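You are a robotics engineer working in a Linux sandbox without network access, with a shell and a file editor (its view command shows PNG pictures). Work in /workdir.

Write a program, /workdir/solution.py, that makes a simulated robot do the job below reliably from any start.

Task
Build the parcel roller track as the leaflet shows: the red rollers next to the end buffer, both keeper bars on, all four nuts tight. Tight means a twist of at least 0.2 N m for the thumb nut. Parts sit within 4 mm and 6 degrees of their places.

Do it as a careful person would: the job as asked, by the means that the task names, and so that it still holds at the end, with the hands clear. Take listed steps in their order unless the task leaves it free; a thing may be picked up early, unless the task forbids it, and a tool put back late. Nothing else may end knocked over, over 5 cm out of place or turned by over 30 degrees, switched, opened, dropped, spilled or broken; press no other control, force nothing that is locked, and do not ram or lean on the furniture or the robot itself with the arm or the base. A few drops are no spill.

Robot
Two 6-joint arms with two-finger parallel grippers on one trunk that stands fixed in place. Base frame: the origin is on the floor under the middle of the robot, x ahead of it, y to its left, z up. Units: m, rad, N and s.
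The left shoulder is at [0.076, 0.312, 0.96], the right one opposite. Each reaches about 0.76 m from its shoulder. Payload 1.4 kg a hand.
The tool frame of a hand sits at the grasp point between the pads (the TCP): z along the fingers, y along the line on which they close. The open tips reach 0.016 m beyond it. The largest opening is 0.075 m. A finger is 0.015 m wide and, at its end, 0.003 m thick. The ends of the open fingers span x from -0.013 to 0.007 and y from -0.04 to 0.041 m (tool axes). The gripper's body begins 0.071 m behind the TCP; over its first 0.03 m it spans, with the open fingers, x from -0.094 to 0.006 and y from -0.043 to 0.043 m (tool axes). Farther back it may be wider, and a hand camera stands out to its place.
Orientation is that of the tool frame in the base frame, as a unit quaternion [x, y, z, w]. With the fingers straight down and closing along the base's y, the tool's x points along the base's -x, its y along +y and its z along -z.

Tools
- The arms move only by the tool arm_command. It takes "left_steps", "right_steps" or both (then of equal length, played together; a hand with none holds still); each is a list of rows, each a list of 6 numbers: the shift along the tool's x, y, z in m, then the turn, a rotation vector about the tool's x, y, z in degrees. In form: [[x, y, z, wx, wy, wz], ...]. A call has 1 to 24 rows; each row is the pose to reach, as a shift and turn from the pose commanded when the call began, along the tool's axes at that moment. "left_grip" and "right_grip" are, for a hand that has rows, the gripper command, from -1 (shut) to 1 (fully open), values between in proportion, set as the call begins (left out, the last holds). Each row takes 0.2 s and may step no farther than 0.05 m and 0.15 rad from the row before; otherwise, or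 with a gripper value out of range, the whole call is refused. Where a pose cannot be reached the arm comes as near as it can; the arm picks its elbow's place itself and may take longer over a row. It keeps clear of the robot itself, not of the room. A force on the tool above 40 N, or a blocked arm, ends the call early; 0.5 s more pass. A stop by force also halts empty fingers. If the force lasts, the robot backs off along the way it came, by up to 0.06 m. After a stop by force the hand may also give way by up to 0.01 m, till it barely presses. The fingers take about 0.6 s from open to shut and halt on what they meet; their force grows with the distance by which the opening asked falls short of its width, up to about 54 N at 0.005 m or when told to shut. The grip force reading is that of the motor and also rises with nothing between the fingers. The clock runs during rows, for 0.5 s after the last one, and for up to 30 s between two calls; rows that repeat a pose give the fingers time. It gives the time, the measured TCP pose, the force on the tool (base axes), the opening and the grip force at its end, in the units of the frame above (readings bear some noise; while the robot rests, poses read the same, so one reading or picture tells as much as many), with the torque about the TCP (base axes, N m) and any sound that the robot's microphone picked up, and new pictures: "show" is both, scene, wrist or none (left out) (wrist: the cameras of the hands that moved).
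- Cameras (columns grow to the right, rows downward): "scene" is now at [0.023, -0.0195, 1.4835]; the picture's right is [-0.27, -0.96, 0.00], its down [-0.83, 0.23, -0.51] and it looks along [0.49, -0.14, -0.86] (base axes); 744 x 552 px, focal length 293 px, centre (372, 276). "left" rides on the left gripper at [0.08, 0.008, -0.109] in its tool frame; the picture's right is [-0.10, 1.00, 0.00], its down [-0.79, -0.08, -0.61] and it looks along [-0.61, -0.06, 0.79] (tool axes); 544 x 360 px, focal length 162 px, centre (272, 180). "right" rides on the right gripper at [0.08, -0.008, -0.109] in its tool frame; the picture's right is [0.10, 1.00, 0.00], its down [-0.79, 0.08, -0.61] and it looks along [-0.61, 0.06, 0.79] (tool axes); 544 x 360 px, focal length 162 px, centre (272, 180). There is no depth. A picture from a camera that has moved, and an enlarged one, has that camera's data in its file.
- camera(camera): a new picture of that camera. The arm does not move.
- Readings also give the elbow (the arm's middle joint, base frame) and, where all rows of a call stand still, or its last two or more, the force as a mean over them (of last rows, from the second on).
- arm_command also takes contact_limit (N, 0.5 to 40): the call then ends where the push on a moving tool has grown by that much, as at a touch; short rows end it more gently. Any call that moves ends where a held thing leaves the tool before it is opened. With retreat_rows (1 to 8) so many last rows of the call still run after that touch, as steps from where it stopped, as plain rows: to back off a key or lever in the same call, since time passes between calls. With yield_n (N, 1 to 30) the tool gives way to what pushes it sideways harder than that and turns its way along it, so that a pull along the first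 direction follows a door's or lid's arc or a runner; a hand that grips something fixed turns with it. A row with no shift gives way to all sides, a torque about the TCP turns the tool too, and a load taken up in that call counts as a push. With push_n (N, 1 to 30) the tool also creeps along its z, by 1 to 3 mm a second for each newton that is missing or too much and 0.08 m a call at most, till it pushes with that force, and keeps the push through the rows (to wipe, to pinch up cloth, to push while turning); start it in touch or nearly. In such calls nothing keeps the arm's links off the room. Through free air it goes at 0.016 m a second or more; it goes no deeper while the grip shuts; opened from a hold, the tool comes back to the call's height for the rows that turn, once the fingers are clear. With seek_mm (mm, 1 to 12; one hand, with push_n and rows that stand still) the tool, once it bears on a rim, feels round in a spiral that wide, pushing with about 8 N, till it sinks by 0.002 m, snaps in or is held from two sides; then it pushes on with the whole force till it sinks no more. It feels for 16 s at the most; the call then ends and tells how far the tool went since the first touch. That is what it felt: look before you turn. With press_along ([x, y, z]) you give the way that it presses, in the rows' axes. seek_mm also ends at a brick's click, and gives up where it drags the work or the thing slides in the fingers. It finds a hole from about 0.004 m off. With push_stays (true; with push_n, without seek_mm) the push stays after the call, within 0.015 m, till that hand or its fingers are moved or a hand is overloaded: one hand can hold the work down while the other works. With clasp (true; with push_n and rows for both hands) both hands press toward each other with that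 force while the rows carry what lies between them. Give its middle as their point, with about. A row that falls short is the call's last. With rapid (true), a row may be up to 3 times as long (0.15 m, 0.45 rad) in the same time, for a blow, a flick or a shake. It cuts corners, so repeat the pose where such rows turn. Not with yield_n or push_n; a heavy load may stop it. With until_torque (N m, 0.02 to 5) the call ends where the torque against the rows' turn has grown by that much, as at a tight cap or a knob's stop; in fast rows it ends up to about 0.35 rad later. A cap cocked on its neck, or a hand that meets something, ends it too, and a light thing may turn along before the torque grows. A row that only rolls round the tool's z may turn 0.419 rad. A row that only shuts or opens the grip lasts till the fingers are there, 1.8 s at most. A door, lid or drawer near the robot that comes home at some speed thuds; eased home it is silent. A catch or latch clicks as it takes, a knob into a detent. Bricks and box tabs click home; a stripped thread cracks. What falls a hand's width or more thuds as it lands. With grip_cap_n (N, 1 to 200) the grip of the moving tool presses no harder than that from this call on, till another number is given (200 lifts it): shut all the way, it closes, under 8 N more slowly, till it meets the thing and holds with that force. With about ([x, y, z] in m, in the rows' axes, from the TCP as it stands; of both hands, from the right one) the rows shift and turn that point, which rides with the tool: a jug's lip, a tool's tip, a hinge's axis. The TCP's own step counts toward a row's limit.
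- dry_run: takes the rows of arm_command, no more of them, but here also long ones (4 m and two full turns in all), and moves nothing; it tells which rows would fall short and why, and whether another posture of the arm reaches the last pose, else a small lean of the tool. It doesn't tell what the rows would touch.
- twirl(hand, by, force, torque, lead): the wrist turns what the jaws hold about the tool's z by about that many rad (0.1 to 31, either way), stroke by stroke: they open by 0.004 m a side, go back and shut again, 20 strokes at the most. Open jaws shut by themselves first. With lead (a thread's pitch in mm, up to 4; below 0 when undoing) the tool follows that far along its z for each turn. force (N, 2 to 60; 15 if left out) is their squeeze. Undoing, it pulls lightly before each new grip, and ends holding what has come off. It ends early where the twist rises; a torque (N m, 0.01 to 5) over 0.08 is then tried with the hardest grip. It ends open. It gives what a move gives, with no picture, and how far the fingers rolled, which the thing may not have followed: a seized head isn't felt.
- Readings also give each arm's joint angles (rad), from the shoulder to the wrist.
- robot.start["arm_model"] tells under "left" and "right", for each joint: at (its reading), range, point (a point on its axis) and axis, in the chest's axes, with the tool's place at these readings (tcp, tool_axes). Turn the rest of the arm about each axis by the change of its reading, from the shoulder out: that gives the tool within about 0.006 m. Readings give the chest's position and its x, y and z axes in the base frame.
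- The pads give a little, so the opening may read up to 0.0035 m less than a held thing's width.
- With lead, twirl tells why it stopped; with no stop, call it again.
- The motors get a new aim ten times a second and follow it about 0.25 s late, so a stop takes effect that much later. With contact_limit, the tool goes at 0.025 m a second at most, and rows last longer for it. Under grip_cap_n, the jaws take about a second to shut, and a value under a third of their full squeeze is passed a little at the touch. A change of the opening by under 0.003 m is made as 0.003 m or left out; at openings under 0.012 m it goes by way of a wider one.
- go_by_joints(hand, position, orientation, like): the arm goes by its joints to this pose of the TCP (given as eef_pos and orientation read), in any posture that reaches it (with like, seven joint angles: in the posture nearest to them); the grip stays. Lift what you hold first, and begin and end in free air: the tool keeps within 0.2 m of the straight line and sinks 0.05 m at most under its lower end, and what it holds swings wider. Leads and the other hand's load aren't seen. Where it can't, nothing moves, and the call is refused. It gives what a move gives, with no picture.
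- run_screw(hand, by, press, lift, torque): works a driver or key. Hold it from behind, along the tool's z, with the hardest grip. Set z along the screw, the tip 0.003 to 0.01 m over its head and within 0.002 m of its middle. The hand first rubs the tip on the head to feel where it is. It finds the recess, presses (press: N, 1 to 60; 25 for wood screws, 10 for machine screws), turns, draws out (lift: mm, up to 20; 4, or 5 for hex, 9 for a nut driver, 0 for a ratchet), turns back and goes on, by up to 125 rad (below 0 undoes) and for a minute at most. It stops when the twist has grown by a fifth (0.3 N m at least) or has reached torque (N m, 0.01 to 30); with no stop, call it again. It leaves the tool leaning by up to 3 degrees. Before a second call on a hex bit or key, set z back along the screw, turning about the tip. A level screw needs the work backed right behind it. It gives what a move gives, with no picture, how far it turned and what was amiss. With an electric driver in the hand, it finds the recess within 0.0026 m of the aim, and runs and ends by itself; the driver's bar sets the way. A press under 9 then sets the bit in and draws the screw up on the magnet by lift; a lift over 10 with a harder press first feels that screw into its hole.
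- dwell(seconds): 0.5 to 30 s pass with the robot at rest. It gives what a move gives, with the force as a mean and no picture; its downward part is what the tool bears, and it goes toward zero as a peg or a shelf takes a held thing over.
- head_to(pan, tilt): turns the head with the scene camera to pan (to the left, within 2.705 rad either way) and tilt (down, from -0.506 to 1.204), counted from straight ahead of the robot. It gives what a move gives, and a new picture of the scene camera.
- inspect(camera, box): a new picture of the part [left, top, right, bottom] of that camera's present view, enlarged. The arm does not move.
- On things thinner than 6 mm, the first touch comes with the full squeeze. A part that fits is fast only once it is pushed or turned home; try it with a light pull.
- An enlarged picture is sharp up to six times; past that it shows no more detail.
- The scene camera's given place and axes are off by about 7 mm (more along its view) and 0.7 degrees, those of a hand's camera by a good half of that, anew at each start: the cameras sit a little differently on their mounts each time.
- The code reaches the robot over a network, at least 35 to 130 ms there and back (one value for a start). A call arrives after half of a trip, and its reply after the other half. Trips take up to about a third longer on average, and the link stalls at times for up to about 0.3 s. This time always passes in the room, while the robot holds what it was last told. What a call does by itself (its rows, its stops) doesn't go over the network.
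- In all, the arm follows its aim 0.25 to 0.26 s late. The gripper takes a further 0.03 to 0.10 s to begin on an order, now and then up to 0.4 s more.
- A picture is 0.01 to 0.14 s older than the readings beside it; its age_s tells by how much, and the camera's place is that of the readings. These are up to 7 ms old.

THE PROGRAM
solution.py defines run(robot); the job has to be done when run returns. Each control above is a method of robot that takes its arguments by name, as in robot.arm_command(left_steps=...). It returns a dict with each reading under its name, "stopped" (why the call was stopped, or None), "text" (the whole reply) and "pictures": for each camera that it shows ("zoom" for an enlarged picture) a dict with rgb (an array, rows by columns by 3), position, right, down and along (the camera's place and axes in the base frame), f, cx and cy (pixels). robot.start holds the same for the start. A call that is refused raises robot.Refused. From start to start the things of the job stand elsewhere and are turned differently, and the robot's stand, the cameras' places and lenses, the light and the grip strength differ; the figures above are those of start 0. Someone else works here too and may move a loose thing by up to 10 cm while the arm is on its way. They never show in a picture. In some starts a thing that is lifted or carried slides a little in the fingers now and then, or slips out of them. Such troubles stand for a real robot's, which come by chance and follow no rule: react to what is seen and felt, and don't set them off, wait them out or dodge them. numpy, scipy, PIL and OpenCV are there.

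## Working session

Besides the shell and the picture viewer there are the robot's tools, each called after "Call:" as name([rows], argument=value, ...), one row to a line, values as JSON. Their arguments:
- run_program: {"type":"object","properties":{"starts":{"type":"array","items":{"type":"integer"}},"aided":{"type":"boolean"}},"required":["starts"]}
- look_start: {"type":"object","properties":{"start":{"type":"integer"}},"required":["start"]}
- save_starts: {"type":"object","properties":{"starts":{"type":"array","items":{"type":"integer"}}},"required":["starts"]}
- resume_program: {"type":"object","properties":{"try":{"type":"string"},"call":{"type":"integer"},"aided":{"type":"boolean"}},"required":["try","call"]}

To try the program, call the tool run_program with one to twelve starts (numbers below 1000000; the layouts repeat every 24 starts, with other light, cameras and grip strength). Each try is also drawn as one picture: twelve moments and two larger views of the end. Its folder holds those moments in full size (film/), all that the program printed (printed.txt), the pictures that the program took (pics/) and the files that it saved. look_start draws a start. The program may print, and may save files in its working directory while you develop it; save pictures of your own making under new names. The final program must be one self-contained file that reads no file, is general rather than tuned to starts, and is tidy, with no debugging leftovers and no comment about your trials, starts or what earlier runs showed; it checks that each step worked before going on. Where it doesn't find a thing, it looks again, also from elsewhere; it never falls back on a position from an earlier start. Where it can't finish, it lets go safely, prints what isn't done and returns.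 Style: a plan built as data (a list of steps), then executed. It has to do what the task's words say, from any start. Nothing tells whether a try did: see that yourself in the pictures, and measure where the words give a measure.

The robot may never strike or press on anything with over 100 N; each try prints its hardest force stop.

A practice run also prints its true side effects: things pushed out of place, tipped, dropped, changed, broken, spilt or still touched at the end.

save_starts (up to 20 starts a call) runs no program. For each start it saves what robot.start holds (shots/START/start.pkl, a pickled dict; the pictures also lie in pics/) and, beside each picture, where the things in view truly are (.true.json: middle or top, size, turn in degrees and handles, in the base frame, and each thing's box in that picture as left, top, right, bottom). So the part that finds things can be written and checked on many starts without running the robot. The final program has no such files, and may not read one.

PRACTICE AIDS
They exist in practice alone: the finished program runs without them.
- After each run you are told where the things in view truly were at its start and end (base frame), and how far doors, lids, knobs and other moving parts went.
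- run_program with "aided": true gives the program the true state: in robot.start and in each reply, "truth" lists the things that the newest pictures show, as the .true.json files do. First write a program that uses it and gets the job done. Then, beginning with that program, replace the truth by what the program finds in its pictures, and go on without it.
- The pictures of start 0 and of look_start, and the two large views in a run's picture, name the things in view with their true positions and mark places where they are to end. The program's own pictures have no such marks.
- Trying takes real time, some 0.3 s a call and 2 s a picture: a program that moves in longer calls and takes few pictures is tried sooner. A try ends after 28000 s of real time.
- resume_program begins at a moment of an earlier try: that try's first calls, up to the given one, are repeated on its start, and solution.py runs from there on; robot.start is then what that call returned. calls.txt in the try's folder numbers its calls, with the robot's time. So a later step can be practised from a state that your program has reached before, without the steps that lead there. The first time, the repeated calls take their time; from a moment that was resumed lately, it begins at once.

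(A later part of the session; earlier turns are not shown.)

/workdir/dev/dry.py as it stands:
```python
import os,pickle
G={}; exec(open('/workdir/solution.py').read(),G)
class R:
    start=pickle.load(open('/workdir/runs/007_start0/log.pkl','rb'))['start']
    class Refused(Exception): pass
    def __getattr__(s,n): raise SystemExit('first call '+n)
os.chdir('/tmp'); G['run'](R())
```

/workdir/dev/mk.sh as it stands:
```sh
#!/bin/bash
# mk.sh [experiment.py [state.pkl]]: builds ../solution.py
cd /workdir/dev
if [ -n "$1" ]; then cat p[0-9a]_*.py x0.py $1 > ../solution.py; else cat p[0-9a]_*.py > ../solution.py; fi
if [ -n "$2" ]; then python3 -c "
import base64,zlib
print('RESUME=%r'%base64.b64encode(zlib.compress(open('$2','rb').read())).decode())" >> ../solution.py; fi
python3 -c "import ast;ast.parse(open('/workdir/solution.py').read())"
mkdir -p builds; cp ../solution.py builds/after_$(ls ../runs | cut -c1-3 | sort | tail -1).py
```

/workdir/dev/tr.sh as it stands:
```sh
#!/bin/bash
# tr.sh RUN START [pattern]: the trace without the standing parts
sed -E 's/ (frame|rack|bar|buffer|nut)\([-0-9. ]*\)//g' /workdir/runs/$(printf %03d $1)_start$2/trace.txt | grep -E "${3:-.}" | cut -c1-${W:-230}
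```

Call:
run_program(starts=[214,238,216,232])

```text
start 214: the program ran to its end; ended at 1484 s after 821 calls; force stops 0; side effects: none; picture: runs/055_start214/film.png
truly, at the start (base frame, m): steel roller middle [0.543, 0.235, 0.765], turned -96.0 degrees; steel roller middle [0.539, 0.19, 0.765], turned -96.0 degrees; steel roller middle [0.53, 0.1, 0.765], turned -96.0 degrees; steel roller middle [0.579, -0.507, 0.765], turned -84.0 degrees; steel roller middle [0.589, -0.597, 0.765], turned -84.0 degrees; steel roller middle [0.594, -0.641, 0.765], turned -84.0 degrees; brake roller middle [0.534, 0.145, 0.765], turned -96.0 degrees; brake roller middle [0.584, -0.552, 0.765], turned -84.0 degrees; keeper bar middle [0.357, -0.176, 0.748], turned -84.0 degrees; keeper bar middle [0.416, -0.198, 0.748], turned -88.0 degrees; end buffer middle [0.657, -0.393, 0.765], turned -4.0 degrees; thumb nut middle [0.359, 0.129, 0.749], turned 99.0 degrees; thumb nut middle [0.357, 0.077, 0.749], turned -130.0 degrees; thumb nut middle [0.45, -0.5, 0.749], turned 158.0 degrees; thumb nut middle [0.349, -0.513, 0.749], turned 2.0 degrees; pen tray middle [0.02, 0.586, 0.854], turned -44.0 degrees
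truly, at the end (base frame, m): steel roller middle [0.455, -0.131, 0.78], turned -89.0 degrees; steel roller middle [0.455, -0.086, 0.78], turned -89.0 degrees; steel roller middle [0.455, -0.042, 0.78], turned -89.0 degrees; steel roller middle [0.459, -0.266, 0.78], turned -89.0 degrees; steel roller middle [0.458, -0.176, 0.78], turned -89.0 degrees; steel roller middle [0.459, -0.222, 0.78], turned -89.0 degrees; brake roller middle [0.46, -0.311, 0.78], turned -89.0 degrees; brake roller middle [0.461, -0.356, 0.78], turned -89.0 degrees; keeper bar middle [0.532, -0.198, 0.793], turned -89.0 degrees; keeper bar middle [0.381, -0.2, 0.793], turned -89.0 degrees; end buffer middle [0.461, -0.414, 0.795], turned 91.0 degrees; thumb nut middle [0.378, -0.013, 0.81], turned 38.0 degrees; thumb nut middle [0.528, -0.01, 0.81], turned -177.0 degrees; thumb nut middle [0.535, -0.384, 0.81], turned 122.0 degrees; thumb nut middle [0.386, -0.387, 0.81], turned -28.0 degrees; pen tray middle [0.02, 0.586, 0.854], turned -44.0 degrees
near keeper bar: the bar is not down in its seat
far keeper bar: the bar is not down in its seat
end buffer: the buffer is not down in its seat
The track is built.

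start 238: the program ran to its end; ended at 1348 s after 759 calls; force stops 0; side effects: none; picture: runs/055_start238/film.png
truly, at the start (base frame, m): steel roller middle [0.543, 0.235, 0.765], turned -96.0 degrees; steel roller middle [0.539, 0.19, 0.765], turned -96.0 degrees; steel roller middle [0.53, 0.1, 0.765], turned -96.0 degrees; steel roller middle [0.579, -0.507, 0.765], turned -84.0 degrees; steel roller middle [0.589, -0.597, 0.765], turned -84.0 degrees; steel roller middle [0.594, -0.641, 0.765], turned -84.0 degrees; brake roller middle [0.534, 0.145, 0.765], turned -96.0 degrees; brake roller middle [0.584, -0.552, 0.765], turned -84.0 degrees; keeper bar middle [0.357, -0.176, 0.748], turned -84.0 degrees; keeper bar middle [0.416, -0.198, 0.748], turned -88.0 degrees; end buffer middle [0.657, -0.393, 0.765], turned -4.0 degrees; thumb nut middle [0.359, 0.129, 0.749], turned 99.0 degrees; thumb nut middle [0.357, 0.077, 0.749], turned -130.0 degrees; thumb nut middle [0.45, -0.5, 0.749], turned 158.0 degrees; thumb nut middle [0.349, -0.513, 0.749], turned 2.0 degrees; pen tray middle [0.02, 0.586, 0.854], turned -44.0 degrees
truly, at the end (base frame, m): steel roller middle [0.453, -0.132, 0.78], turned -89.0 degrees; steel roller middle [0.452, -0.087, 0.78], turned -88.0 degrees; steel roller middle [0.45, -0.042, 0.78], turned -88.0 degrees; steel roller middle [0.457, -0.267, 0.78], turned -88.0 degrees; steel roller middle [0.454, -0.176, 0.78], turned -88.0 degrees; steel roller middle [0.455, -0.222, 0.78], turned -89.0 degrees; brake roller middle [0.458, -0.311, 0.78], turned -89.0 degrees; brake roller middle [0.459, -0.356, 0.78], turned -88.0 degrees; keeper bar middle [0.529, -0.198, 0.793], turned -88.0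 degrees; keeper bar middle [0.378, -0.202, 0.793], turned -88.0 degrees; end buffer middle [0.46, -0.414, 0.795], turned 92.0 degrees; thumb nut middle [0.374, -0.014, 0.81], turned 12.0 degrees; thumb nut middle [0.524, -0.01, 0.81], turned 171.0 degrees; thumb nut middle [0.534, -0.384, 0.81], turned 121.0 degrees; thumb nut middle [0.384, -0.388, 0.81], turned -34.0 degrees; pen tray middle [0.02, 0.586, 0.854], turned -44.0 degrees
near keeper bar: the bar is not down in its seat
far keeper bar: the bar is not down in its seat
end buffer: the buffer is not down in its seat
The track is built.

start 216: the program ran to its end; ended at 1347 s after 755 calls; force stops 0; side effects: none; picture: runs/055_start216/film.png
truly, at the start (base frame, m): steel roller middle [0.572, 0.327, 0.765], turned -100.0 degrees; steel roller middle [0.564, 0.283, 0.765], turned -100.0 degrees; steel roller middle [0.549, 0.194, 0.765], turned -100.0 degrees; steel roller middle [0.611, -0.401, 0.765], turned -77.0 degrees; steel roller middle [0.632, -0.489, 0.765], turned -77.0 degrees; steel roller middle [0.642, -0.533, 0.765], turned -77.0 degrees; brake roller middle [0.556, 0.239, 0.765], turned -100.0 degrees; brake roller middle [0.622, -0.445, 0.765], turned -77.0 degrees; keeper bar middle [0.353, -0.084, 0.748], turned -93.0 degrees; keeper bar middle [0.412, -0.099, 0.748], turned -94.0 degrees; end buffer middle [0.677, -0.297, 0.765], turned -171.0 degrees; thumb nut middle [0.389, 0.169, 0.749], turned -17.0 degrees; thumb nut middle [0.402, 0.253, 0.749], turned -78.0 degrees; thumb nut middle [0.447, -0.409, 0.749], turned -70.0 degrees; thumb nut middle [0.382, -0.408, 0.749], turned -25.0 degrees; roller rest middle [0.56, 0.26, 0.754], turned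 -100.0 degrees
truly, at the end (base frame, m): steel roller middle [0.479, -0.031, 0.78], turned -90.0 degrees; steel roller middle [0.479, 0.014, 0.78], turned -90.0 degrees; steel roller middle [0.479, 0.059, 0.78], turned -90.0 degrees; steel roller middle [0.479, -0.166, 0.78], turned -90.0 degrees; steel roller middle [0.479, -0.076, 0.78], turned -90.0 degrees; steel roller middle [0.479, -0.121, 0.78], turned -90.0 degrees; brake roller middle [0.48, -0.211, 0.78], turned -90.0 degrees; brake roller middle [0.48, -0.256, 0.78], turned -90.0 degrees; keeper bar middle [0.554, -0.098, 0.793], turned -90.0 degrees; keeper bar middle [0.402, -0.099, 0.793], turned -90.0 degrees; end buffer middle [0.478, -0.313, 0.795], turned 90.0 degrees; thumb nut middle [0.553, 0.089, 0.81], turned -61.0 degrees; thumb nut middle [0.403, 0.089, 0.81], turned -124.0 degrees; thumb nut middle [0.553, -0.285, 0.81], turned -90.0 degrees; thumb nut middle [0.403, -0.285, 0.81], turned -48.0 degrees; roller rest middle [0.62, -0.465, 0.754], turned -76.0 degrees
near keeper bar: the bar is not down in its seat
far keeper bar: the bar is not down in its seat
end buffer: the buffer is not down in its seat
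The track is built.

start 232: the program ran to its end; ended at 1607 s after 921 calls; force stops 0; side effects: none; picture: runs/055_start232/film.png
truly, at the start (base frame, m): steel roller middle [0.567, 0.238, 0.765], turned -98.0 degrees; steel roller middle [0.561, 0.193, 0.765], turned -98.0 degrees; steel roller middle [0.549, 0.104, 0.765], turned -98.0 degrees; steel roller middle [0.679, -0.511, 0.765], turned -108.0 degrees; steel roller middle [0.651, -0.596, 0.765], turned -108.0 degrees; steel roller middle [0.637, -0.639, 0.765], turned -108.0 degrees; brake roller middle [0.555, 0.149, 0.765], turned -98.0 degrees; brake roller middle [0.665, -0.554, 0.765], turned -108.0 degrees; keeper bar middle [0.403, -0.21, 0.748], turned -89.0 degrees; keeper bar middle [0.473, -0.196, 0.748], turned -90.0 degrees; end buffer middle [0.735, -0.367, 0.765], turned 25.0 degrees; thumb nut middle [0.459, 0.037, 0.749], turned -18.0 degrees; thumb nut middle [0.386, 0.054, 0.749], turned -116.0 degrees; thumb nut middle [0.501, -0.511, 0.749], turned -149.0 degrees; thumb nut middle [0.487, -0.581, 0.749], turned 24.0 degrees; roller rest middle [0.557, 0.17, 0.754], turned -98.0 degrees
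truly, at the end (base frame, m): steel roller middle [0.459, -0.033, 0.78], turned -90.0 degrees; steel roller middle [0.459, 0.012, 0.78], turned -90.0 degrees; steel roller middle [0.459, -0.078, 0.78], turned -90.0 degrees; steel roller middle [0.458, -0.168, 0.78], turned -90.0 degrees; steel roller middle [0.459, -0.213, 0.78], turned -90.0 degrees; steel roller middle [0.459, -0.123, 0.78], turned -90.0 degrees; brake roller middle [0.458, -0.303, 0.78], turned -90.0 degrees; brake roller middle [0.459, -0.258, 0.78], turned -90.0 degrees; keeper bar middle [0.533, -0.145, 0.793], turned -90.0 degrees; keeper bar middle [0.382, -0.144, 0.793], turned -90.0 degrees; end buffer middle [0.457, -0.36, 0.795], turned 90.0 degrees; thumb nut middle [0.533, 0.041, 0.81], turned -61.0 degrees; thumb nut middle [0.383, 0.042, 0.81], turned -179.0 degrees; thumb nut middle [0.382, -0.332, 0.81], turned -175.0 degrees; thumb nut middle [0.532, -0.333, 0.81], turned -4.0 degrees; pen tray middle [0.07, 0.586, 0.854], turned -44.0 degrees
clear the table before the frame: the nut is not where it was (18 of 59 edge points)
near keeper bar: the bar is not down in its seat
far keeper bar: the bar is not down in its seat
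end buffer: the buffer is not down in its seat
The track is built.
```

```bash
cd /workdir/dev; for s in 214 238 216 232; do echo == $s; W=170 ./tr.sh 55 $s 'standing out|survey|examined|pull needed|SOUND|blocked' ; done; for d in ../runs/055_*; do awk -v d=$(basename $d) '/MARK draw the frame/{f=1} f&&/pull needed/{p=$5} f&&/taken/{a=$1} f&&/let go bar/{printf "%s:%s:%d ", d,p,$1-a; f=0}' $d/trace.txt; done; grep -B3 -A8 "TROUBLE the nut" ../runs/055_start232/trace.txt | cut -c1-400
```

```text
== 214
   3    3.0 survey missing [] | load 
 172  234.6   pull needed [-0.08  0.    0.  ]
 219  295.6   standing out bar 0.3   1.1   0.2   0.0   0.0   0.1  -0.0
 225  305.7 survey missing [] | load ste ste red ste ste ste red ste bar bar
 238  325.7   standing out bar -0.0  -0.6   0.4  -0.5   0.5   0.1  -0.0
 238  325.7   pull needed [-0.085  0.     0.   ]
 317  418.4   standing out bar 0.2   0.8  -0.2   0.1   0.0  -0.0   0.1
 323  428.3 survey missing [] | load ste ste red ste ste ste red ste bar bar
 340  451.1   standing out bar 1.2   1.3   0.0   0.6   0.0   0.2  -0.2
 807 1460.6   standing out buffer 1.1   0.3   0.6   0.8  -0.4   0.0  -0.0
 809 1463.6 survey missing [] | load ste ste red ste ste ste red ste bar bar buf nut nut nut nut
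 819 1480.5   standing out buffer 1.0   0.1   0.6   0.7  -0.4   0.0   0.1
 821 1483.5 survey missing [] | load ste ste red ste ste ste red ste bar bar buf nut nut nut nut
== 238
   3    3.0 survey missing [] | load 
 163  217.4   pull needed [-0.085  0.     0.   ]
 209  274.6   standing out bar 0.3   1.0  -0.4  -0.1   0.1   0.1  -0.0
 215  284.4 survey missing [] | load ste ste red ste ste ste red ste bar bar
 229  304.8   standing out bar -0.5   0.0   0.1  -0.6   0.5   0.0   0.1
 229  304.8   pull needed [-0.085  0.     0.   ]
 280  364.2   standing out bar 2.4   2.7   0.2   1.6  -0.2  -0.2   0.1
 286  373.7 survey missing [] | load ste ste red ste ste ste red ste bar bar
 300  393.6   standing out bar 0.7   1.5   0.2   0.4   0.1   0.1   0.1
 741 1322.7   standing out buffer 0.4  -0.2  -0.6   0.2  -0.2  -0.3  -0.0
 745 1327.2 survey missing [] | load ste ste red ste ste ste red ste bar bar buf nut nut nut nut
 757 1344.9   standing out buffer 0.6   0.3  -0.0   0.4  -0.2  -0.0  -0.2
 759 1347.8 survey missing [] | load ste ste red ste ste ste red ste bar bar buf nut nut nut nut
== 216
   3    3.8 survey missing [] | load 
 164  220.4   pull needed [-0.055  0.     0.   ]
 209  277.9   standing out bar -0.9  -0.3   0.4  -1.4  -0.2   0.2   0.0
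 215  287.5 survey missing [] | load ste ste red ste ste ste red ste bar bar
 229  306.4   standing out bar 0.3   1.3   0.3  -0.1  -0.1  -0.1  -0.0
 229  306.4   pull needed [-0.06  0.    0.  ]
 286  374.2   standing out bar 0.8   0.9   0.8   0.7  -0.3  -0.0  -0.0
 292  384.0 survey missing [] | load ste ste red ste ste ste red ste bar bar
 305  402.3   standing out bar 1.0   1.2   0.9   0.7   0.6  -0.1   0.0
 738 1321.3   standing out buffer 0.4  -0.3  -0.3   0.2  -0.1  -0.0   0.3
 742 1326.4 survey missing [] | load ste ste red ste ste ste red ste bar bar buf nut nut nut nut
 753 1343.7   standing out buffer 1.1  -0.1   0.0   0.6  -0.6   0.0  -0.3
 755 1347.0 survey missing [] | load ste ste red ste ste ste red ste bar bar buf nut nut nut nut
== 232
   3    3.1 survey missing [] | load 
 185  257.6   pull needed [-0.135  0.03   0.   ]
 228  313.8 survey missing [] | load ste red ste ste ste ste red ste bar
 228  313.8   pull needed [-0.13  0.04  0.  ]
 270  368.1   standing out bar -0.2  -0.5  -0.3  -0.5   0.1  -0.1   0.1
 274  376.0 survey missing [] | load ste red ste ste ste ste red ste bar bar
 287  395.8   standing out bar -0.4   0.3   0.3  -0.6   0.1  -0.0   0.0
 287  395.8   pull needed [-0.13   0.055  0.   ]
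 351  474.4   standing out bar -0.0  -1.1   0.2  -0.1  -0.2   0.0   0.1
 357  484.4 survey missing [] | load ste red ste ste ste ste red ste bar bar
 370  503.7   standing out bar -0.1  -0.5  -0.2  -0.5   0.0  -0.1   0.1
 905 1582.1   standing out buffer 0.0   0.2  -0.1  -0.1  -0.0  -0.3   0.3
 907 1585.2 survey missing [] | load ste red ste ste ste ste red ste bar bar buf nut nut nut nut
 919 1603.9   standing out buffer 1.0  -0.2  -0.2   0.6  -0.4   0.0   0.1
 921 1607.1 survey missing [] | load ste red ste ste ste ste red ste bar bar buf nut nut nut nut
055_start214:[-0.085:13 055_start216:[-0.06:13 055_start232:[-0.13:17 055_start238:[-0.085:13  216  301.0   look l[ -0.1   0.2   0.9  -0.1   0.2  -0.1] frame 94/120 rack 102/109 bar 138/138 bar 133/144 nut 38/52[ -0.8  -0.2   0.1  -0.0  -0.1   0.0]
 221  306.1   let go nut [  2.6  -2.8   5.1  -0.5  -0.9   0.2] F [-3.2  1.8  2. ]
 224  308.3   look l[ -0.4  -0.0  -1.4   0.0   0.2  -0.0] frame 85/116 rack 112/116 bar 150/150 bar 131/151 nut 18/59
 224  308.3 TROUBLE the nut is not where it was (18 of 59 edge points)
 224  308.3 MARK free hands
 228  313.8 survey missing [] frame(0.585 -0.224 0.739 -90) rack(0.555 0.157 0.739 -98) rack(0.645 -0.585 0.739 -108) bar(0.474 -0.207 0.747 89) buffer(0.735 -0.381 0.764 -155) nut(0.422 0.097 0.748 1) nut(0.486 -0.594 0.748 132) nut(0.500 -0.523 0.748 131) nut(0.388 0.044 0.748 1) | load ste red ste ste ste ste red ste bar
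 228  313.8   pull needed [-0.13  0.04  0.  ]
 228  313.8 take nut(0.388 0.044 0.748 1) left tilt 0
 230  321.4   look l[ -0.1  -0.1   1.2   0.2   0.0   0.1] frame 86/112 bar 105/109 rack 79/81 bar 171/173 nut 60/61
 233  325.0   taken [ -0.5   0.0  -0.7   0.0  -0.0  -0.1] 0.0257
 236  328.8   look l[  0.4   0.7   0.8  -0.2  -0.0   0.1] frame 86/106 bar 130/138 rack 32/34 bar 135/135 nut 54/56[ -0.3  -0.1   1.2  -0.2   0.1   0.0]
 242  334.5   let go nut [  1.1   1.3  -0.5   0.1   0.1   0.1] F [-0.5  1.   3.7]
```

```bash
cd /workdir/dev; ./mk.sh; python3 dry.py; echo; awk 'length>120' ../solution.py | wc -l; grep -cE "pickle|trace|development|open\(" ../solution.py; cp ../solution.py builds/clean_056.py; md5sum ../solution.py
```

```text
0
0
71d8353c2b26a1b737f4a336df77b79d  ../solution.py
first call arm_command
```

Call:
run_program(starts=[240,241,242,243,244,245,246,247,248,249,250,251])

```text
start 240: the program ran to its end; ended at 1269 s after 664 calls; force stops 0; side effects: none; picture: runs/056_start240/film.png
truly, at the start (base frame, m): steel roller middle [0.572, 0.327, 0.765], turned -100.0 degrees; steel roller middle [0.564, 0.283, 0.765], turned -100.0 degrees; steel roller middle [0.549, 0.194, 0.765], turned -100.0 degrees; steel roller middle [0.611, -0.401, 0.765], turned -77.0 degrees; steel roller middle [0.632, -0.489, 0.765], turned -77.0 degrees; steel roller middle [0.642, -0.533, 0.765], turned -77.0 degrees; brake roller middle [0.556, 0.239, 0.765], turned -100.0 degrees; brake roller middle [0.622, -0.445, 0.765], turned -77.0 degrees; keeper bar middle [0.353, -0.084, 0.748], turned -93.0 degrees; keeper bar middle [0.412, -0.099, 0.748], turned -94.0 degrees; end buffer middle [0.677, -0.297, 0.765], turned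 -171.0 degrees; thumb nut middle [0.389, 0.169, 0.749], turned -17.0 degrees; thumb nut middle [0.402, 0.253, 0.749], turned -78.0 degrees; thumb nut middle [0.447, -0.409, 0.749], turned -70.0 degrees; thumb nut middle [0.382, -0.408, 0.749], turned -25.0 degrees; pen tray middle [0.02, 0.686, 0.854], turned -44.0 degrees
truly, at the end (base frame, m): steel roller middle [0.478, -0.031, 0.78], turned -90.0 degrees; steel roller middle [0.478, 0.014, 0.78], turned -90.0 degrees; steel roller middle [0.478, 0.059, 0.78], turned -90.0 degrees; steel roller middle [0.478, -0.165, 0.78], turned -90.0 degrees; steel roller middle [0.477, -0.076, 0.78], turned -90.0 degrees; steel roller middle [0.478, -0.121, 0.78], turned -90.0 degrees; brake roller middle [0.478, -0.211, 0.78], turned -90.0 degrees; brake roller middle [0.479, -0.256, 0.78], turned -90.0 degrees; keeper bar middle [0.553, -0.098, 0.793], turned -90.0 degrees; keeper bar middle [0.401, -0.099, 0.793], turned -90.0 degrees; end buffer middle [0.477, -0.313, 0.795], turned 90.0 degrees; thumb nut middle [0.552, 0.089, 0.81], turned -56.0 degrees; thumb nut middle [0.402, 0.089, 0.81], turned -128.0 degrees; thumb nut middle [0.552, -0.285, 0.81], turned -91.0 degrees; thumb nut middle [0.402, -0.285, 0.81], turned -48.0 degrees; roller rest middle [0.619, -0.464, 0.754], turned -76.0 degrees
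The track is built.

start 241: the program ran to its end; ended at 1278 s after 684 calls; force stops 0; side effects: none; picture: runs/056_start241/film.png
truly, at the start (base frame, m): steel roller middle [0.593, 0.346, 0.765], turned -117.0 degrees; steel roller middle [0.573, 0.306, 0.765], turned -117.0 degrees; steel roller middle [0.531, 0.227, 0.765], turned -117.0 degrees; steel roller middle [0.548, -0.374, 0.765], turned -107.0 degrees; steel roller middle [0.523, -0.461, 0.765], turned -107.0 degrees; steel roller middle [0.51, -0.504, 0.765], turned -107.0 degrees; brake roller middle [0.552, 0.267, 0.765], turned -117.0 degrees; brake roller middle [0.536, -0.418, 0.765], turned -107.0 degrees; keeper bar middle [0.354, -0.056, 0.748], turned -94.0 degrees; keeper bar middle [0.413, -0.003, 0.748], turned -93.0 degrees; end buffer middle [0.688, -0.217, 0.765], turned 158.0 degrees; thumb nut middle [0.346, 0.2, 0.749], turned 107.0 degrees; thumb nut middle [0.401, 0.269, 0.749], turned 10.0 degrees; thumb nut middle [0.367, -0.292, 0.749], turned -52.0 degrees; thumb nut middle [0.365, -0.364, 0.749], turned -110.0 degrees; roller rest middle [0.529, -0.438, 0.754], turned -107.0 degrees
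truly, at the end (base frame, m): steel roller middle [0.492, 0.109, 0.78], turned -90.0 degrees; steel roller middle [0.493, 0.064, 0.78], turned -90.0 degrees; steel roller middle [0.493, 0.019, 0.78], turned -90.0 degrees; steel roller middle [0.493, -0.115, 0.78], turned -90.0 degrees; steel roller middle [0.493, -0.025, 0.78], turned -90.0 degrees; steel roller middle [0.493, -0.07, 0.78], turned -90.0 degrees; brake roller middle [0.494, -0.205, 0.78], turned -90.0 degrees; brake roller middle [0.494, -0.16, 0.78], turned -90.0 degrees; keeper bar middle [0.567, -0.048, 0.793], turned -90.0 degrees; keeper bar middle [0.416, -0.048, 0.793], turned -90.0 degrees; end buffer middle [0.492, -0.263, 0.795], turned 90.0 degrees; thumb nut middle [0.417, 0.139, 0.81], turned 64.0 degrees; thumb nut middle [0.567, 0.139, 0.81], turned -31.0 degrees; thumb nut middle [0.418, -0.235, 0.81], turned -58.0 degrees; thumb nut middle [0.568, -0.235, 0.81], turned -127.0 degrees; roller rest middle [0.524, -0.438, 0.754], turned -106.0 degrees
The track is built.

start 242: the program ran to its end; ended at 1265 s after 673 calls; force stops 0; side effects: none; picture: runs/056_start242/film.png
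truly, at the start (base frame, m): steel roller middle [0.58, 0.366, 0.765], turned -120.0 degrees; steel roller middle [0.558, 0.327, 0.765], turned -120.0 degrees; steel roller middle [0.513, 0.249, 0.765], turned -120.0 degrees; steel roller middle [0.467, -0.366, 0.765], turned -60.0 degrees; steel roller middle [0.512, -0.444, 0.765], turned -60.0 degrees; steel roller middle [0.534, -0.483, 0.765], turned -60.0 degrees; brake roller middle [0.535, 0.288, 0.765], turned -120.0 degrees; brake roller middle [0.49, -0.405, 0.765], turned -60.0 degrees; keeper bar middle [0.367, -0.047, 0.748], turned -89.0 degrees; keeper bar middle [0.417, -0.056, 0.748], turned -91.0 degrees; end buffer middle [0.674, -0.075, 0.765], turned -170.0 degrees; thumb nut middle [0.363, 0.191, 0.749], turned 156.0 degrees; thumb nut middle [0.362, 0.27, 0.749], turned 88.0 degrees; thumb nut middle [0.348, -0.295, 0.749], turned 71.0 degrees; thumb nut middle [0.35, -0.393, 0.749], turned -159.0 degrees; roller rest middle [0.5, -0.424, 0.754], turned -60.0 degrees
truly, at the end (base frame, m): steel roller middle [0.475, 0.111, 0.78], turned -90.0 degrees; steel roller middle [0.475, 0.066, 0.78], turned -90.0 degrees; steel roller middle [0.475, 0.021, 0.78], turned -90.0 degrees; steel roller middle [0.475, -0.068, 0.78], turned -90.0 degrees; steel roller middle [0.474, -0.024, 0.78], turned -90.0 degrees; steel roller middle [0.475, -0.114, 0.78], turned -90.0 degrees; brake roller middle [0.475, -0.203, 0.78], turned -90.0 degrees; brake roller middle [0.475, -0.159, 0.78], turned -90.0 degrees; keeper bar middle [0.549, -0.047, 0.793], turned -90.0 degrees; keeper bar middle [0.398, -0.047, 0.793], turned -90.0 degrees; end buffer middle [0.474, -0.261, 0.795], turned -90.0 degrees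; thumb nut middle [0.549, 0.141, 0.81], turned 92.0 degrees; thumb nut middle [0.399, 0.141, 0.81], turned 43.0 degrees; thumb nut middle [0.399, -0.233, 0.81], turned 62.0 degrees; thumb nut middle [0.549, -0.233, 0.81], turned 178.0 degrees; roller rest middle [0.496, -0.422, 0.754], turned -60.0 degrees
thumb nut 4 on and tight: the nut is not where it was (4 of 51 edge points)
The track is built.

start 243: the program ran to its end; ended at 1268 s after 684 calls; force stops 0; side effects: none; picture: runs/056_start243/film.png
truly, at the start (base frame, m): steel roller middle [0.555, 0.28, 0.765], turned -86.0 degrees; steel roller middle [0.558, 0.235, 0.765], turned -86.0 degrees; steel roller middle [0.564, 0.145, 0.765], turned -86.0 degrees; steel roller middle [0.541, -0.417, 0.765], turned -84.0 degrees; steel roller middle [0.551, -0.506, 0.765], turned -84.0 degrees; steel roller middle [0.556, -0.551, 0.765], turned -84.0 degrees; brake roller middle [0.561, 0.19, 0.765], turned -86.0 degrees; brake roller middle [0.546, -0.461, 0.765], turned -84.0 degrees; keeper bar middle [0.355, -0.109, 0.748], turned -92.0 degrees; keeper bar middle [0.411, -0.085, 0.748], turned -87.0 degrees; end buffer middle [0.684, -0.266, 0.765], turned -42.0 degrees; thumb nut middle [0.353, 0.148, 0.749], turned -34.0 degrees; thumb nut middle [0.411, 0.238, 0.749], turned -30.0 degrees; thumb nut middle [0.383, -0.358, 0.749], turned -167.0 degrees; thumb nut middle [0.338, -0.452, 0.749], turned -140.0 degrees; pen tray middle [0.02, 0.686, 0.854], turned -44.0 degrees
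truly, at the end (base frame, m): steel roller middle [0.481, 0.058, 0.78], turned -90.0 degrees; steel roller middle [0.481, 0.013, 0.78], turned -90.0 degrees; steel roller middle [0.481, -0.032, 0.78], turned -90.0 degrees; steel roller middle [0.48, -0.166, 0.78], turned -90.0 degrees; steel roller middle [0.48, -0.076, 0.78], turned -90.0 degrees; steel roller middle [0.48, -0.121, 0.78], turned -90.0 degrees; brake roller middle [0.481, -0.211, 0.78], turned -90.0 degrees; brake roller middle [0.481, -0.256, 0.78], turned -90.0 degrees; keeper bar middle [0.555, -0.099, 0.793], turned -90.0 degrees; keeper bar middle [0.404, -0.099, 0.793], turned -90.0 degrees; end buffer middle [0.479, -0.314, 0.795], turned -89.0 degrees; thumb nut middle [0.405, 0.088, 0.81], turned -83.0 degrees; thumb nut middle [0.555, 0.088, 0.81], turned -76.0 degrees; thumb nut middle [0.555, -0.286, 0.81], turned 134.0 degrees; thumb nut middle [0.405, -0.286, 0.81], turned -162.0 degrees; roller rest middle [0.545, -0.483, 0.754], turned -83.0 degrees
The track is built.

start 244: the program ran to its end; ended at 1288 s after 682 calls; force stops 0; side effects: none; picture: runs/056_start244/film.png
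truly, at the start (base frame, m): steel roller middle [0.643, 0.319, 0.765], turned -93.0 degrees; steel roller middle [0.641, 0.274, 0.765], turned -93.0 degrees; steel roller middle [0.637, 0.184, 0.765], turned -93.0 degrees; steel roller middle [0.538, -0.397, 0.765], turned -96.0 degrees; steel roller middle [0.529, -0.486, 0.765], turned -96.0 degrees; steel roller middle [0.524, -0.531, 0.765], turned -96.0 degrees; brake roller middle [0.639, 0.229, 0.765], turned -93.0 degrees; brake roller middle [0.533, -0.442, 0.765], turned -96.0 degrees; keeper bar middle [0.367, -0.095, 0.748], turned -88.0 degrees; keeper bar middle [0.42, -0.109, 0.748], turned -90.0 degrees; end buffer middle [0.654, -0.372, 0.765], turned -175.0 degrees; thumb nut middle [0.446, 0.14, 0.749], turned 135.0 degrees; thumb nut middle [0.438, 0.247, 0.749], turned -96.0 degrees; thumb nut middle [0.376, -0.339, 0.749], turned -1.0 degrees; thumb nut middle [0.395, -0.449, 0.749], turned -5.0 degrees; roller rest middle [0.531, -0.463, 0.754], turned -96.0 degrees
truly, at the end (base frame, m): steel roller middle [0.476, -0.033, 0.78], turned -90.0 degrees; steel roller middle [0.476, 0.012, 0.78], turned -90.0 degrees; steel roller middle [0.475, 0.057, 0.78], turned -90.0 degrees; steel roller middle [0.476, -0.168, 0.78], turned -90.0 degrees; steel roller middle [0.476, -0.078, 0.78], turned -90.0 degrees; steel roller middle [0.476, -0.122, 0.78], turned -90.0 degrees; brake roller middle [0.476, -0.212, 0.78], turned -90.0 degrees; brake roller middle [0.476, -0.257, 0.78], turned -90.0 degrees; keeper bar middle [0.55, -0.101, 0.793], turned -90.0 degrees; keeper bar middle [0.399, -0.101, 0.793], turned -90.0 degrees; end buffer middle [0.475, -0.315, 0.795], turned 90.0 degrees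; thumb nut middle [0.55, 0.087, 0.81], turned 121.0 degrees; thumb nut middle [0.4, 0.087, 0.81], turned -147.0 degrees; thumb nut middle [0.4, -0.287, 0.81], turned -23.0 degrees; thumb nut middle [0.55, -0.287, 0.81], turned -30.0 degrees; roller rest middle [0.528, -0.463, 0.754], turned -95.0 degrees
The track is built.

start 245: the program ran to its end; ended at 1226 s after 678 calls; force stops 0; side effects: none; picture: runs/056_start245/film.png
truly, at the start (base frame, m): steel roller middle [0.515, 0.314, 0.765], turned -66.0 degrees; steel roller middle [0.533, 0.273, 0.765], turned -66.0 degrees; steel roller middle [0.569, 0.191, 0.765], turned -66.0 degrees; steel roller middle [0.523, -0.393, 0.765], turned -95.0 degrees; steel roller middle [0.515, -0.483, 0.765], turned -95.0 degrees; steel roller middle [0.511, -0.528, 0.765], turned -95.0 degrees; brake roller middle [0.551, 0.232, 0.765], turned -66.0 degrees; brake roller middle [0.519, -0.438, 0.765], turned -95.0 degrees; keeper bar middle [0.343, -0.112, 0.748], turned -92.0 degrees; keeper bar middle [0.401, -0.102, 0.748], turned -89.0 degrees; end buffer middle [0.648, -0.228, 0.765], turned -2.0 degrees; thumb nut middle [0.353, 0.12, 0.749], turned 102.0 degrees; thumb nut middle [0.354, 0.187, 0.749], turned -147.0 degrees; thumb nut middle [0.364, -0.354, 0.749], turned 54.0 degrees; thumb nut middle [0.356, -0.407, 0.749], turned 1.0 degrees; roller rest middle [0.517, -0.46, 0.754], turned -95.0 degrees
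truly, at the end (base frame, m): steel roller middle [0.481, 0.059, 0.78], turned -90.0 degrees; steel roller middle [0.482, -0.031, 0.78], turned -89.0 degrees; steel roller middle [0.482, 0.014, 0.78], turned -90.0 degrees; steel roller middle [0.482, -0.166, 0.78], turned -89.0 degrees; steel roller middle [0.482, -0.076, 0.78], turned -89.0 degrees; steel roller middle [0.483, -0.121, 0.78], turned -89.0 degrees; brake roller middle [0.484, -0.256, 0.78], turned -89.0 degrees; brake roller middle [0.483, -0.211, 0.78], turned -90.0 degrees; keeper bar middle [0.557, -0.098, 0.793], turned -90.0 degrees; keeper bar middle [0.406, -0.098, 0.793], turned -90.0 degrees; end buffer middle [0.482, -0.313, 0.795], turned -89.0 degrees; thumb nut middle [0.555, 0.089, 0.81], turned 67.0 degrees; thumb nut middle [0.405, 0.088, 0.81], turned 154.0 degrees; thumb nut middle [0.408, -0.286, 0.81], turned 34.0 degrees; thumb nut middle [0.558, -0.285, 0.81], turned -22.0 degrees; roller rest middle [0.515, -0.459, 0.754], turned -94.0 degrees
The track is built.

start 246: the program ran to its end; ended at 1310 s after 682 calls; force stops 0; side effects: none; picture: runs/056_start246/film.png
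truly, at the start (base frame, m): steel roller middle [0.6, 0.372, 0.765], turned -109.0 degrees; steel roller middle [0.585, 0.33, 0.765], turned -109.0 degrees; steel roller middle [0.556, 0.245, 0.765], turned -109.0 degrees; steel roller middle [0.572, -0.344, 0.765], turned -88.0 degrees; steel roller middle [0.575, -0.433, 0.765], turned -88.0 degrees; steel roller middle [0.577, -0.478, 0.765], turned -88.0 degrees; brake roller middle [0.571, 0.287, 0.765], turned -109.0 degrees; brake roller middle [0.573, -0.389, 0.765], turned -88.0 degrees; keeper bar middle [0.356, -0.062, 0.748], turned -95.0 degrees; keeper bar middle [0.412, -0.058, 0.748], turned -88.0 degrees; end buffer middle [0.703, -0.146, 0.765], turned -6.0 degrees; thumb nut middle [0.442, 0.208, 0.749], turned -86.0 degrees; thumb nut middle [0.37, 0.277, 0.749], turned -139.0 degrees; thumb nut middle [0.424, -0.315, 0.749], turned 51.0 degrees; thumb nut middle [0.339, -0.298, 0.749], turned -133.0 degrees; pen tray middle [0.02, 0.736, 0.854], turned -44.0 degrees
truly, at the end (base frame, m): steel roller middle [0.493, 0.11, 0.78], turned -90.0 degrees; steel roller middle [0.493, 0.065, 0.78], turned -90.0 degrees; steel roller middle [0.493, 0.02, 0.78], turned -90.0 degrees; steel roller middle [0.494, -0.115, 0.78], turned -90.0 degrees; steel roller middle [0.493, -0.07, 0.78], turned -90.0 degrees; steel roller middle [0.493, -0.025, 0.78], turned -90.0 degrees; brake roller middle [0.494, -0.205, 0.78], turned -90.0 degrees; brake roller middle [0.494, -0.16, 0.78], turned -90.0 degrees; keeper bar middle [0.568, -0.048, 0.793], turned -90.0 degrees; keeper bar middle [0.417, -0.048, 0.793], turned -90.0 degrees; end buffer middle [0.492, -0.262, 0.795], turned 91.0 degrees;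 thumb nut middle [0.567, 0.14, 0.81], turned -133.0 degrees; thumb nut middle [0.417, 0.139, 0.81], turned 177.0 degrees; thumb nut middle [0.568, -0.234, 0.81], turned 37.0 degrees; thumb nut middle [0.418, -0.235, 0.81], turned -144.0 degrees; roller rest middle [0.572, -0.41, 0.754], turned -87.0 degrees
The track is built.

start 247: the program ran to its end; ended at 1241 s after 653 calls; force stops 0; side effects: none; picture: runs/056_start247/film.png
truly, at the start (base frame, m): steel roller middle [0.608, 0.296, 0.765], turned -123.0 degrees; steel roller middle [0.583, 0.259, 0.765], turned -123.0 degrees; steel roller middle [0.534, 0.183, 0.765], turned -123.0 degrees; steel roller middle [0.581, -0.426, 0.765], turned -111.0 degrees; steel roller middle [0.549, -0.511, 0.765], turned -111.0 degrees; steel roller middle [0.533, -0.553, 0.765], turned -111.0 degrees; brake roller middle [0.559, 0.221, 0.765], turned -123.0 degrees; brake roller middle [0.565, -0.469, 0.765], turned -111.0 degrees; keeper bar middle [0.354, -0.064, 0.748], turned -91.0 degrees; keeper bar middle [0.405, -0.089, 0.748], turned -91.0 degrees; end buffer middle [0.714, -0.31, 0.765], turned 175.0 degrees; thumb nut middle [0.413, 0.148, 0.749], turned -28.0 degrees; thumb nut middle [0.4, 0.208, 0.749], turned 19.0 degrees; thumb nut middle [0.413, -0.336, 0.749], turned -46.0 degrees; thumb nut middle [0.356, -0.404, 0.749], turned 15.0 degrees; roller rest middle [0.557, -0.489, 0.754], turned -111.0 degrees
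truly, at the end (base frame, m): steel roller middle [0.488, 0.06, 0.78], turned -90.0 degrees; steel roller middle [0.488, 0.015, 0.78], turned -90.0 degrees; steel roller middle [0.488, -0.03, 0.78], turned -90.0 degrees; steel roller middle [0.489, -0.164, 0.78], turned -90.0 degrees; steel roller middle [0.489, -0.074, 0.78], turned -90.0 degrees; steel roller middle [0.489, -0.119, 0.78], turned -90.0 degrees; brake roller middle [0.49, -0.254, 0.78], turned -90.0 degrees; brake roller middle [0.49, -0.21, 0.78], turned -90.0 degrees; keeper bar middle [0.563, -0.097, 0.793], turned -90.0 degrees; keeper bar middle [0.412, -0.098, 0.793], turned -90.0 degrees; end buffer middle [0.489, -0.312, 0.795], turned -89.0 degrees; thumb nut middle [0.562, 0.09, 0.81], turned -70.0 degrees; thumb nut middle [0.412, 0.089, 0.81], turned -32.0 degrees; thumb nut middle [0.564, -0.284, 0.81], turned -79.0 degrees; thumb nut middle [0.414, -0.285, 0.81], turned -7.0 degrees; roller rest middle [0.553, -0.487, 0.754], turned -110.0 degrees
The track is built.

start 248: the program ran to its end; ended at 1240 s after 668 calls; force stops 0; side effects: none; picture: runs/056_start248/film.png
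truly, at the start (base frame, m): steel roller middle [0.519, 0.231, 0.765], turned -81.0 degrees; steel roller middle [0.526, 0.187, 0.765], turned -81.0 degrees; steel roller middle [0.54, 0.098, 0.765], turned -81.0 degrees; steel roller middle [0.557, -0.435, 0.765], turned -95.0 degrees; steel roller middle [0.549, -0.524, 0.765], turned -95.0 degrees; steel roller middle [0.545, -0.569, 0.765], turned -95.0 degrees; brake roller middle [0.533, 0.142, 0.765], turned -81.0 degrees; brake roller middle [0.553, -0.48, 0.765], turned -95.0 degrees; keeper bar middle [0.346, -0.087, 0.748], turned -90.0 degrees; keeper bar middle [0.39, -0.172, 0.748], turned -93.0 degrees; end buffer middle [0.659, -0.325, 0.765], turned 14.0 degrees; thumb nut middle [0.401, 0.102, 0.749], turned 115.0 degrees; thumb nut middle [0.362, 0.19, 0.749], turned -5.0 degrees; thumb nut middle [0.371, -0.417, 0.749], turned 22.0 degrees; thumb nut middle [0.376, -0.519, 0.749], turned 37.0 degrees; pen tray middle [0.02, 0.636, 0.854], turned -44.0 degrees
truly, at the end (base frame, m): steel roller middle [0.462, 0.007, 0.78], turned -90.0 degrees; steel roller middle [0.462, -0.038, 0.78], turned -90.0 degrees; steel roller middle [0.462, -0.083, 0.78], turned -90.0 degrees; steel roller middle [0.462, -0.218, 0.78], turned -89.0 degrees; steel roller middle [0.463, -0.127, 0.78], turned -90.0 degrees; steel roller middle [0.463, -0.172, 0.78], turned -90.0 degrees; brake roller middle [0.464, -0.307, 0.78], turned -89.0 degrees; brake roller middle [0.463, -0.262, 0.78], turned -90.0 degrees; keeper bar middle [0.537, -0.15, 0.793], turned -90.0 degrees; keeper bar middle [0.386, -0.15, 0.793], turned -90.0 degrees; end buffer middle [0.462, -0.365, 0.795], turned -90.0 degrees; thumb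 nut middle [0.535, 0.037, 0.81], turned 63.0 degrees; thumb nut middle [0.385, 0.037, 0.81], turned -62.0 degrees; thumb nut middle [0.387, -0.337, 0.81], turned -11.0 degrees; thumb nut middle [0.537, -0.337, 0.81], turned 10.0 degrees; pen tray middle [0.02, 0.636, 0.854], turned -44.0 degrees
The track is built.

start 249: the program ran to its end; ended at 1300 s after 702 calls; force stops 0; side effects: none; picture: runs/056_start249/film.png
truly, at the start (base frame, m): steel roller middle [0.559, 0.232, 0.765], turned -64.0 degrees; steel roller middle [0.579, 0.191, 0.765], turned -64.0 degrees; steel roller middle [0.618, 0.11, 0.765], turned -64.0 degrees; steel roller middle [0.557, -0.475, 0.765], turned -82.0 degrees; steel roller middle [0.571, -0.564, 0.765], turned -82.0 degrees; steel roller middle [0.577, -0.608, 0.765], turned -82.0 degrees; brake roller middle [0.598, 0.151, 0.765], turned -64.0 degrees; brake roller middle [0.564, -0.519, 0.765], turned -82.0 degrees; keeper bar middle [0.351, -0.214, 0.748], turned -87.0 degrees; keeper bar middle [0.407, -0.196, 0.748], turned -92.0 degrees; end buffer middle [0.683, -0.304, 0.765], turned 177.0 degrees; thumb nut middle [0.443, 0.057, 0.749], turned 124.0 degrees; thumb nut middle [0.353, 0.118, 0.749], turned 38.0 degrees; thumb nut middle [0.413, -0.436, 0.749], turned -163.0 degrees; thumb nut middle [0.421, -0.553, 0.749], turned -8.0 degrees; roller rest middle [0.567, -0.541, 0.754], turned -82.0 degrees
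truly, at the end (base frame, m): steel roller middle [0.446, -0.042, 0.78], turned -90.0 degrees; steel roller middle [0.446, -0.087, 0.78], turned -90.0 degrees; steel roller middle [0.446, -0.131, 0.78], turned -90.0 degrees; steel roller middle [0.447, -0.266, 0.78], turned -90.0 degrees; steel roller middle [0.447, -0.176, 0.78], turned -90.0 degrees; steel roller middle [0.447, -0.221, 0.78], turned -89.0 degrees; brake roller middle [0.447, -0.311, 0.78], turned -90.0 degrees; brake roller middle [0.448, -0.356, 0.78], turned -90.0 degrees; keeper bar middle [0.521, -0.199, 0.793], turned -90.0 degrees; keeper bar middle [0.37, -0.2, 0.793], turned -90.0 degrees; end buffer middle [0.446, -0.414, 0.795], turned -89.0 degrees; thumb nut middle [0.52, -0.012, 0.81], turned 80.0 degrees; thumb nut middle [0.37, -0.012, 0.81], turned -15.0 degrees; thumb nut middle [0.371, -0.386, 0.81], turned 154.0 degrees; thumb nut middle [0.521, -0.386, 0.81], turned -47.0 degrees; pen tray middle [0.02, 0.586, 0.854], turned -44.0 degrees
The track is built.

start 250: the program ran to its end; ended at 1229 s after 650 calls; force stops 0; side effects: none; picture: runs/056_start250/film.png
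truly, at the start (base frame, m): steel roller middle [0.542, 0.386, 0.765], turned -94.0 degrees; steel roller middle [0.538, 0.342, 0.765], turned -94.0 degrees; steel roller middle [0.532, 0.252, 0.765], turned -94.0 degrees; steel roller middle [0.624, -0.323, 0.765], turned -104.0 degrees; steel roller middle [0.602, -0.41, 0.765], turned -104.0 degrees; steel roller middle [0.591, -0.454, 0.765], turned -104.0 degrees; brake roller middle [0.535, 0.297, 0.765], turned -94.0 degrees; brake roller middle [0.613, -0.367, 0.765], turned -104.0 degrees; keeper bar middle [0.357, 0.029, 0.748], turned -91.0 degrees; keeper bar middle [0.416, -0.013, 0.748], turned -88.0 degrees; end buffer middle [0.692, -0.178, 0.765], turned -146.0 degrees; thumb nut middle [0.343, 0.269, 0.749], turned -44.0 degrees; thumb nut middle [0.415, 0.307, 0.749], turned 15.0 degrees; thumb nut middle [0.369, -0.265, 0.749], turned -112.0 degrees; thumb nut middle [0.433, -0.259, 0.749], turned 9.0 degrees; roller rest middle [0.608, -0.388, 0.754], turned -104.0 degrees
truly, at the end (base frame, m): steel roller middle [0.482, 0.067, 0.78], turned -90.0 degrees; steel roller middle [0.482, 0.112, 0.78], turned -90.0 degrees; steel roller middle [0.482, 0.157, 0.78], turned -90.0 degrees; steel roller middle [0.481, -0.067, 0.78], turned -90.0 degrees; steel roller middle [0.481, 0.023, 0.78], turned -90.0 degrees; steel roller middle [0.482, -0.022, 0.78], turned -90.0 degrees; brake roller middle [0.481, -0.112, 0.78], turned -90.0 degrees; brake roller middle [0.481, -0.157, 0.78], turned -90.0 degrees; keeper bar middle [0.556, -0.001, 0.793], turned -90.0 degrees; keeper bar middle [0.405, 0.0, 0.793], turned -90.0 degrees; end buffer middle [0.479, -0.215, 0.795], turned 90.0 degrees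; thumb nut middle [0.406, 0.187, 0.81], turned -81.0 degrees; thumb nut middle [0.556, 0.187, 0.81], turned -23.0 degrees; thumb nut middle [0.405, -0.187, 0.81], turned -127.0 degrees; thumb nut middle [0.555, -0.187, 0.81], turned 56.0 degrees; roller rest middle [0.535, 0.319, 0.754], turned -94.0 degrees
The track is built.

start 251: the program ran to its end; ended at 1263 s after 674 calls; force stops 0; side effects: none; picture: runs/056_start251/film.png
truly, at the start (base frame, m): steel roller middle [0.626, 0.383, 0.765], turned -119.0 degrees; steel roller middle [0.605, 0.344, 0.765], turned -119.0 degrees; steel roller middle [0.561, 0.265, 0.765], turned -119.0 degrees; steel roller middle [0.562, -0.368, 0.765], turned -105.0 degrees; steel roller middle [0.539, -0.455, 0.765], turned -105.0 degrees; steel roller middle [0.527, -0.498, 0.765], turned -105.0 degrees; brake roller middle [0.583, 0.304, 0.765], turned -119.0 degrees; brake roller middle [0.55, -0.411, 0.765], turned -105.0 degrees; keeper bar middle [0.393, -0.043, 0.748], turned -90.0 degrees; keeper bar middle [0.462, -0.044, 0.748], turned -87.0 degrees; end buffer middle [0.745, -0.22, 0.765], turned -162.0 degrees; thumb nut middle [0.439, 0.237, 0.749], turned -13.0 degrees; thumb nut middle [0.388, 0.259, 0.749], turned 73.0 degrees; thumb nut middle [0.423, -0.281, 0.749], turned -46.0 degrees; thumb nut middle [0.36, -0.29, 0.749], turned -167.0 degrees; roller rest middle [0.545, -0.432, 0.754], turned -105.0 degrees
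truly, at the end (base frame, m): steel roller middle [0.489, 0.11, 0.78], turned -90.0 degrees; steel roller middle [0.489, 0.065, 0.78], turned -90.0 degrees; steel roller middle [0.489, 0.02, 0.78], turned -90.0 degrees; steel roller middle [0.49, -0.114, 0.78], turned -90.0 degrees; steel roller middle [0.489, -0.025, 0.78], turned -90.0 degrees; steel roller middle [0.489, -0.069, 0.78], turned -90.0 degrees; brake roller middle [0.49, -0.204, 0.78], turned -90.0 degrees; brake roller middle [0.49, -0.159, 0.78], turned -90.0 degrees; keeper bar middle [0.563, -0.047, 0.793], turned -90.0 degrees; keeper bar middle [0.412, -0.048, 0.793], turned -90.0 degrees; end buffer middle [0.488, -0.262, 0.795], turned 90.0 degrees; thumb nut middle [0.563, 0.14, 0.81], turned -59.0 degrees; thumb nut middle [0.413, 0.14, 0.81], turned 27.0 degrees; thumb nut middle [0.563, -0.234, 0.81], turned -63.0 degrees; thumb nut middle [0.413, -0.234, 0.81], turned -174.0 degrees; roller rest middle [0.54, -0.431, 0.754], turned -104.0 degrees
The track is built.
```

```bash
cd /workdir; md5sum solution.py dev/builds/clean_056.py; ls runs | tail -14; cat runs/056_*/printed.txt | sort | uniq -c
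```

```text
71d8353c2b26a1b737f4a336df77b79d  solution.py
71d8353c2b26a1b737f4a336df77b79d  dev/builds/clean_056.py
055_start232
055_start238
056_start240
056_start241
056_start242
056_start243
056_start244
056_start245
056_start246
056_start247
056_start248
056_start249
056_start250
056_start251
     12 The track is built.
      1 thumb nut 4 on and tight: the nut is not where it was (4 of 51 edge points)
```

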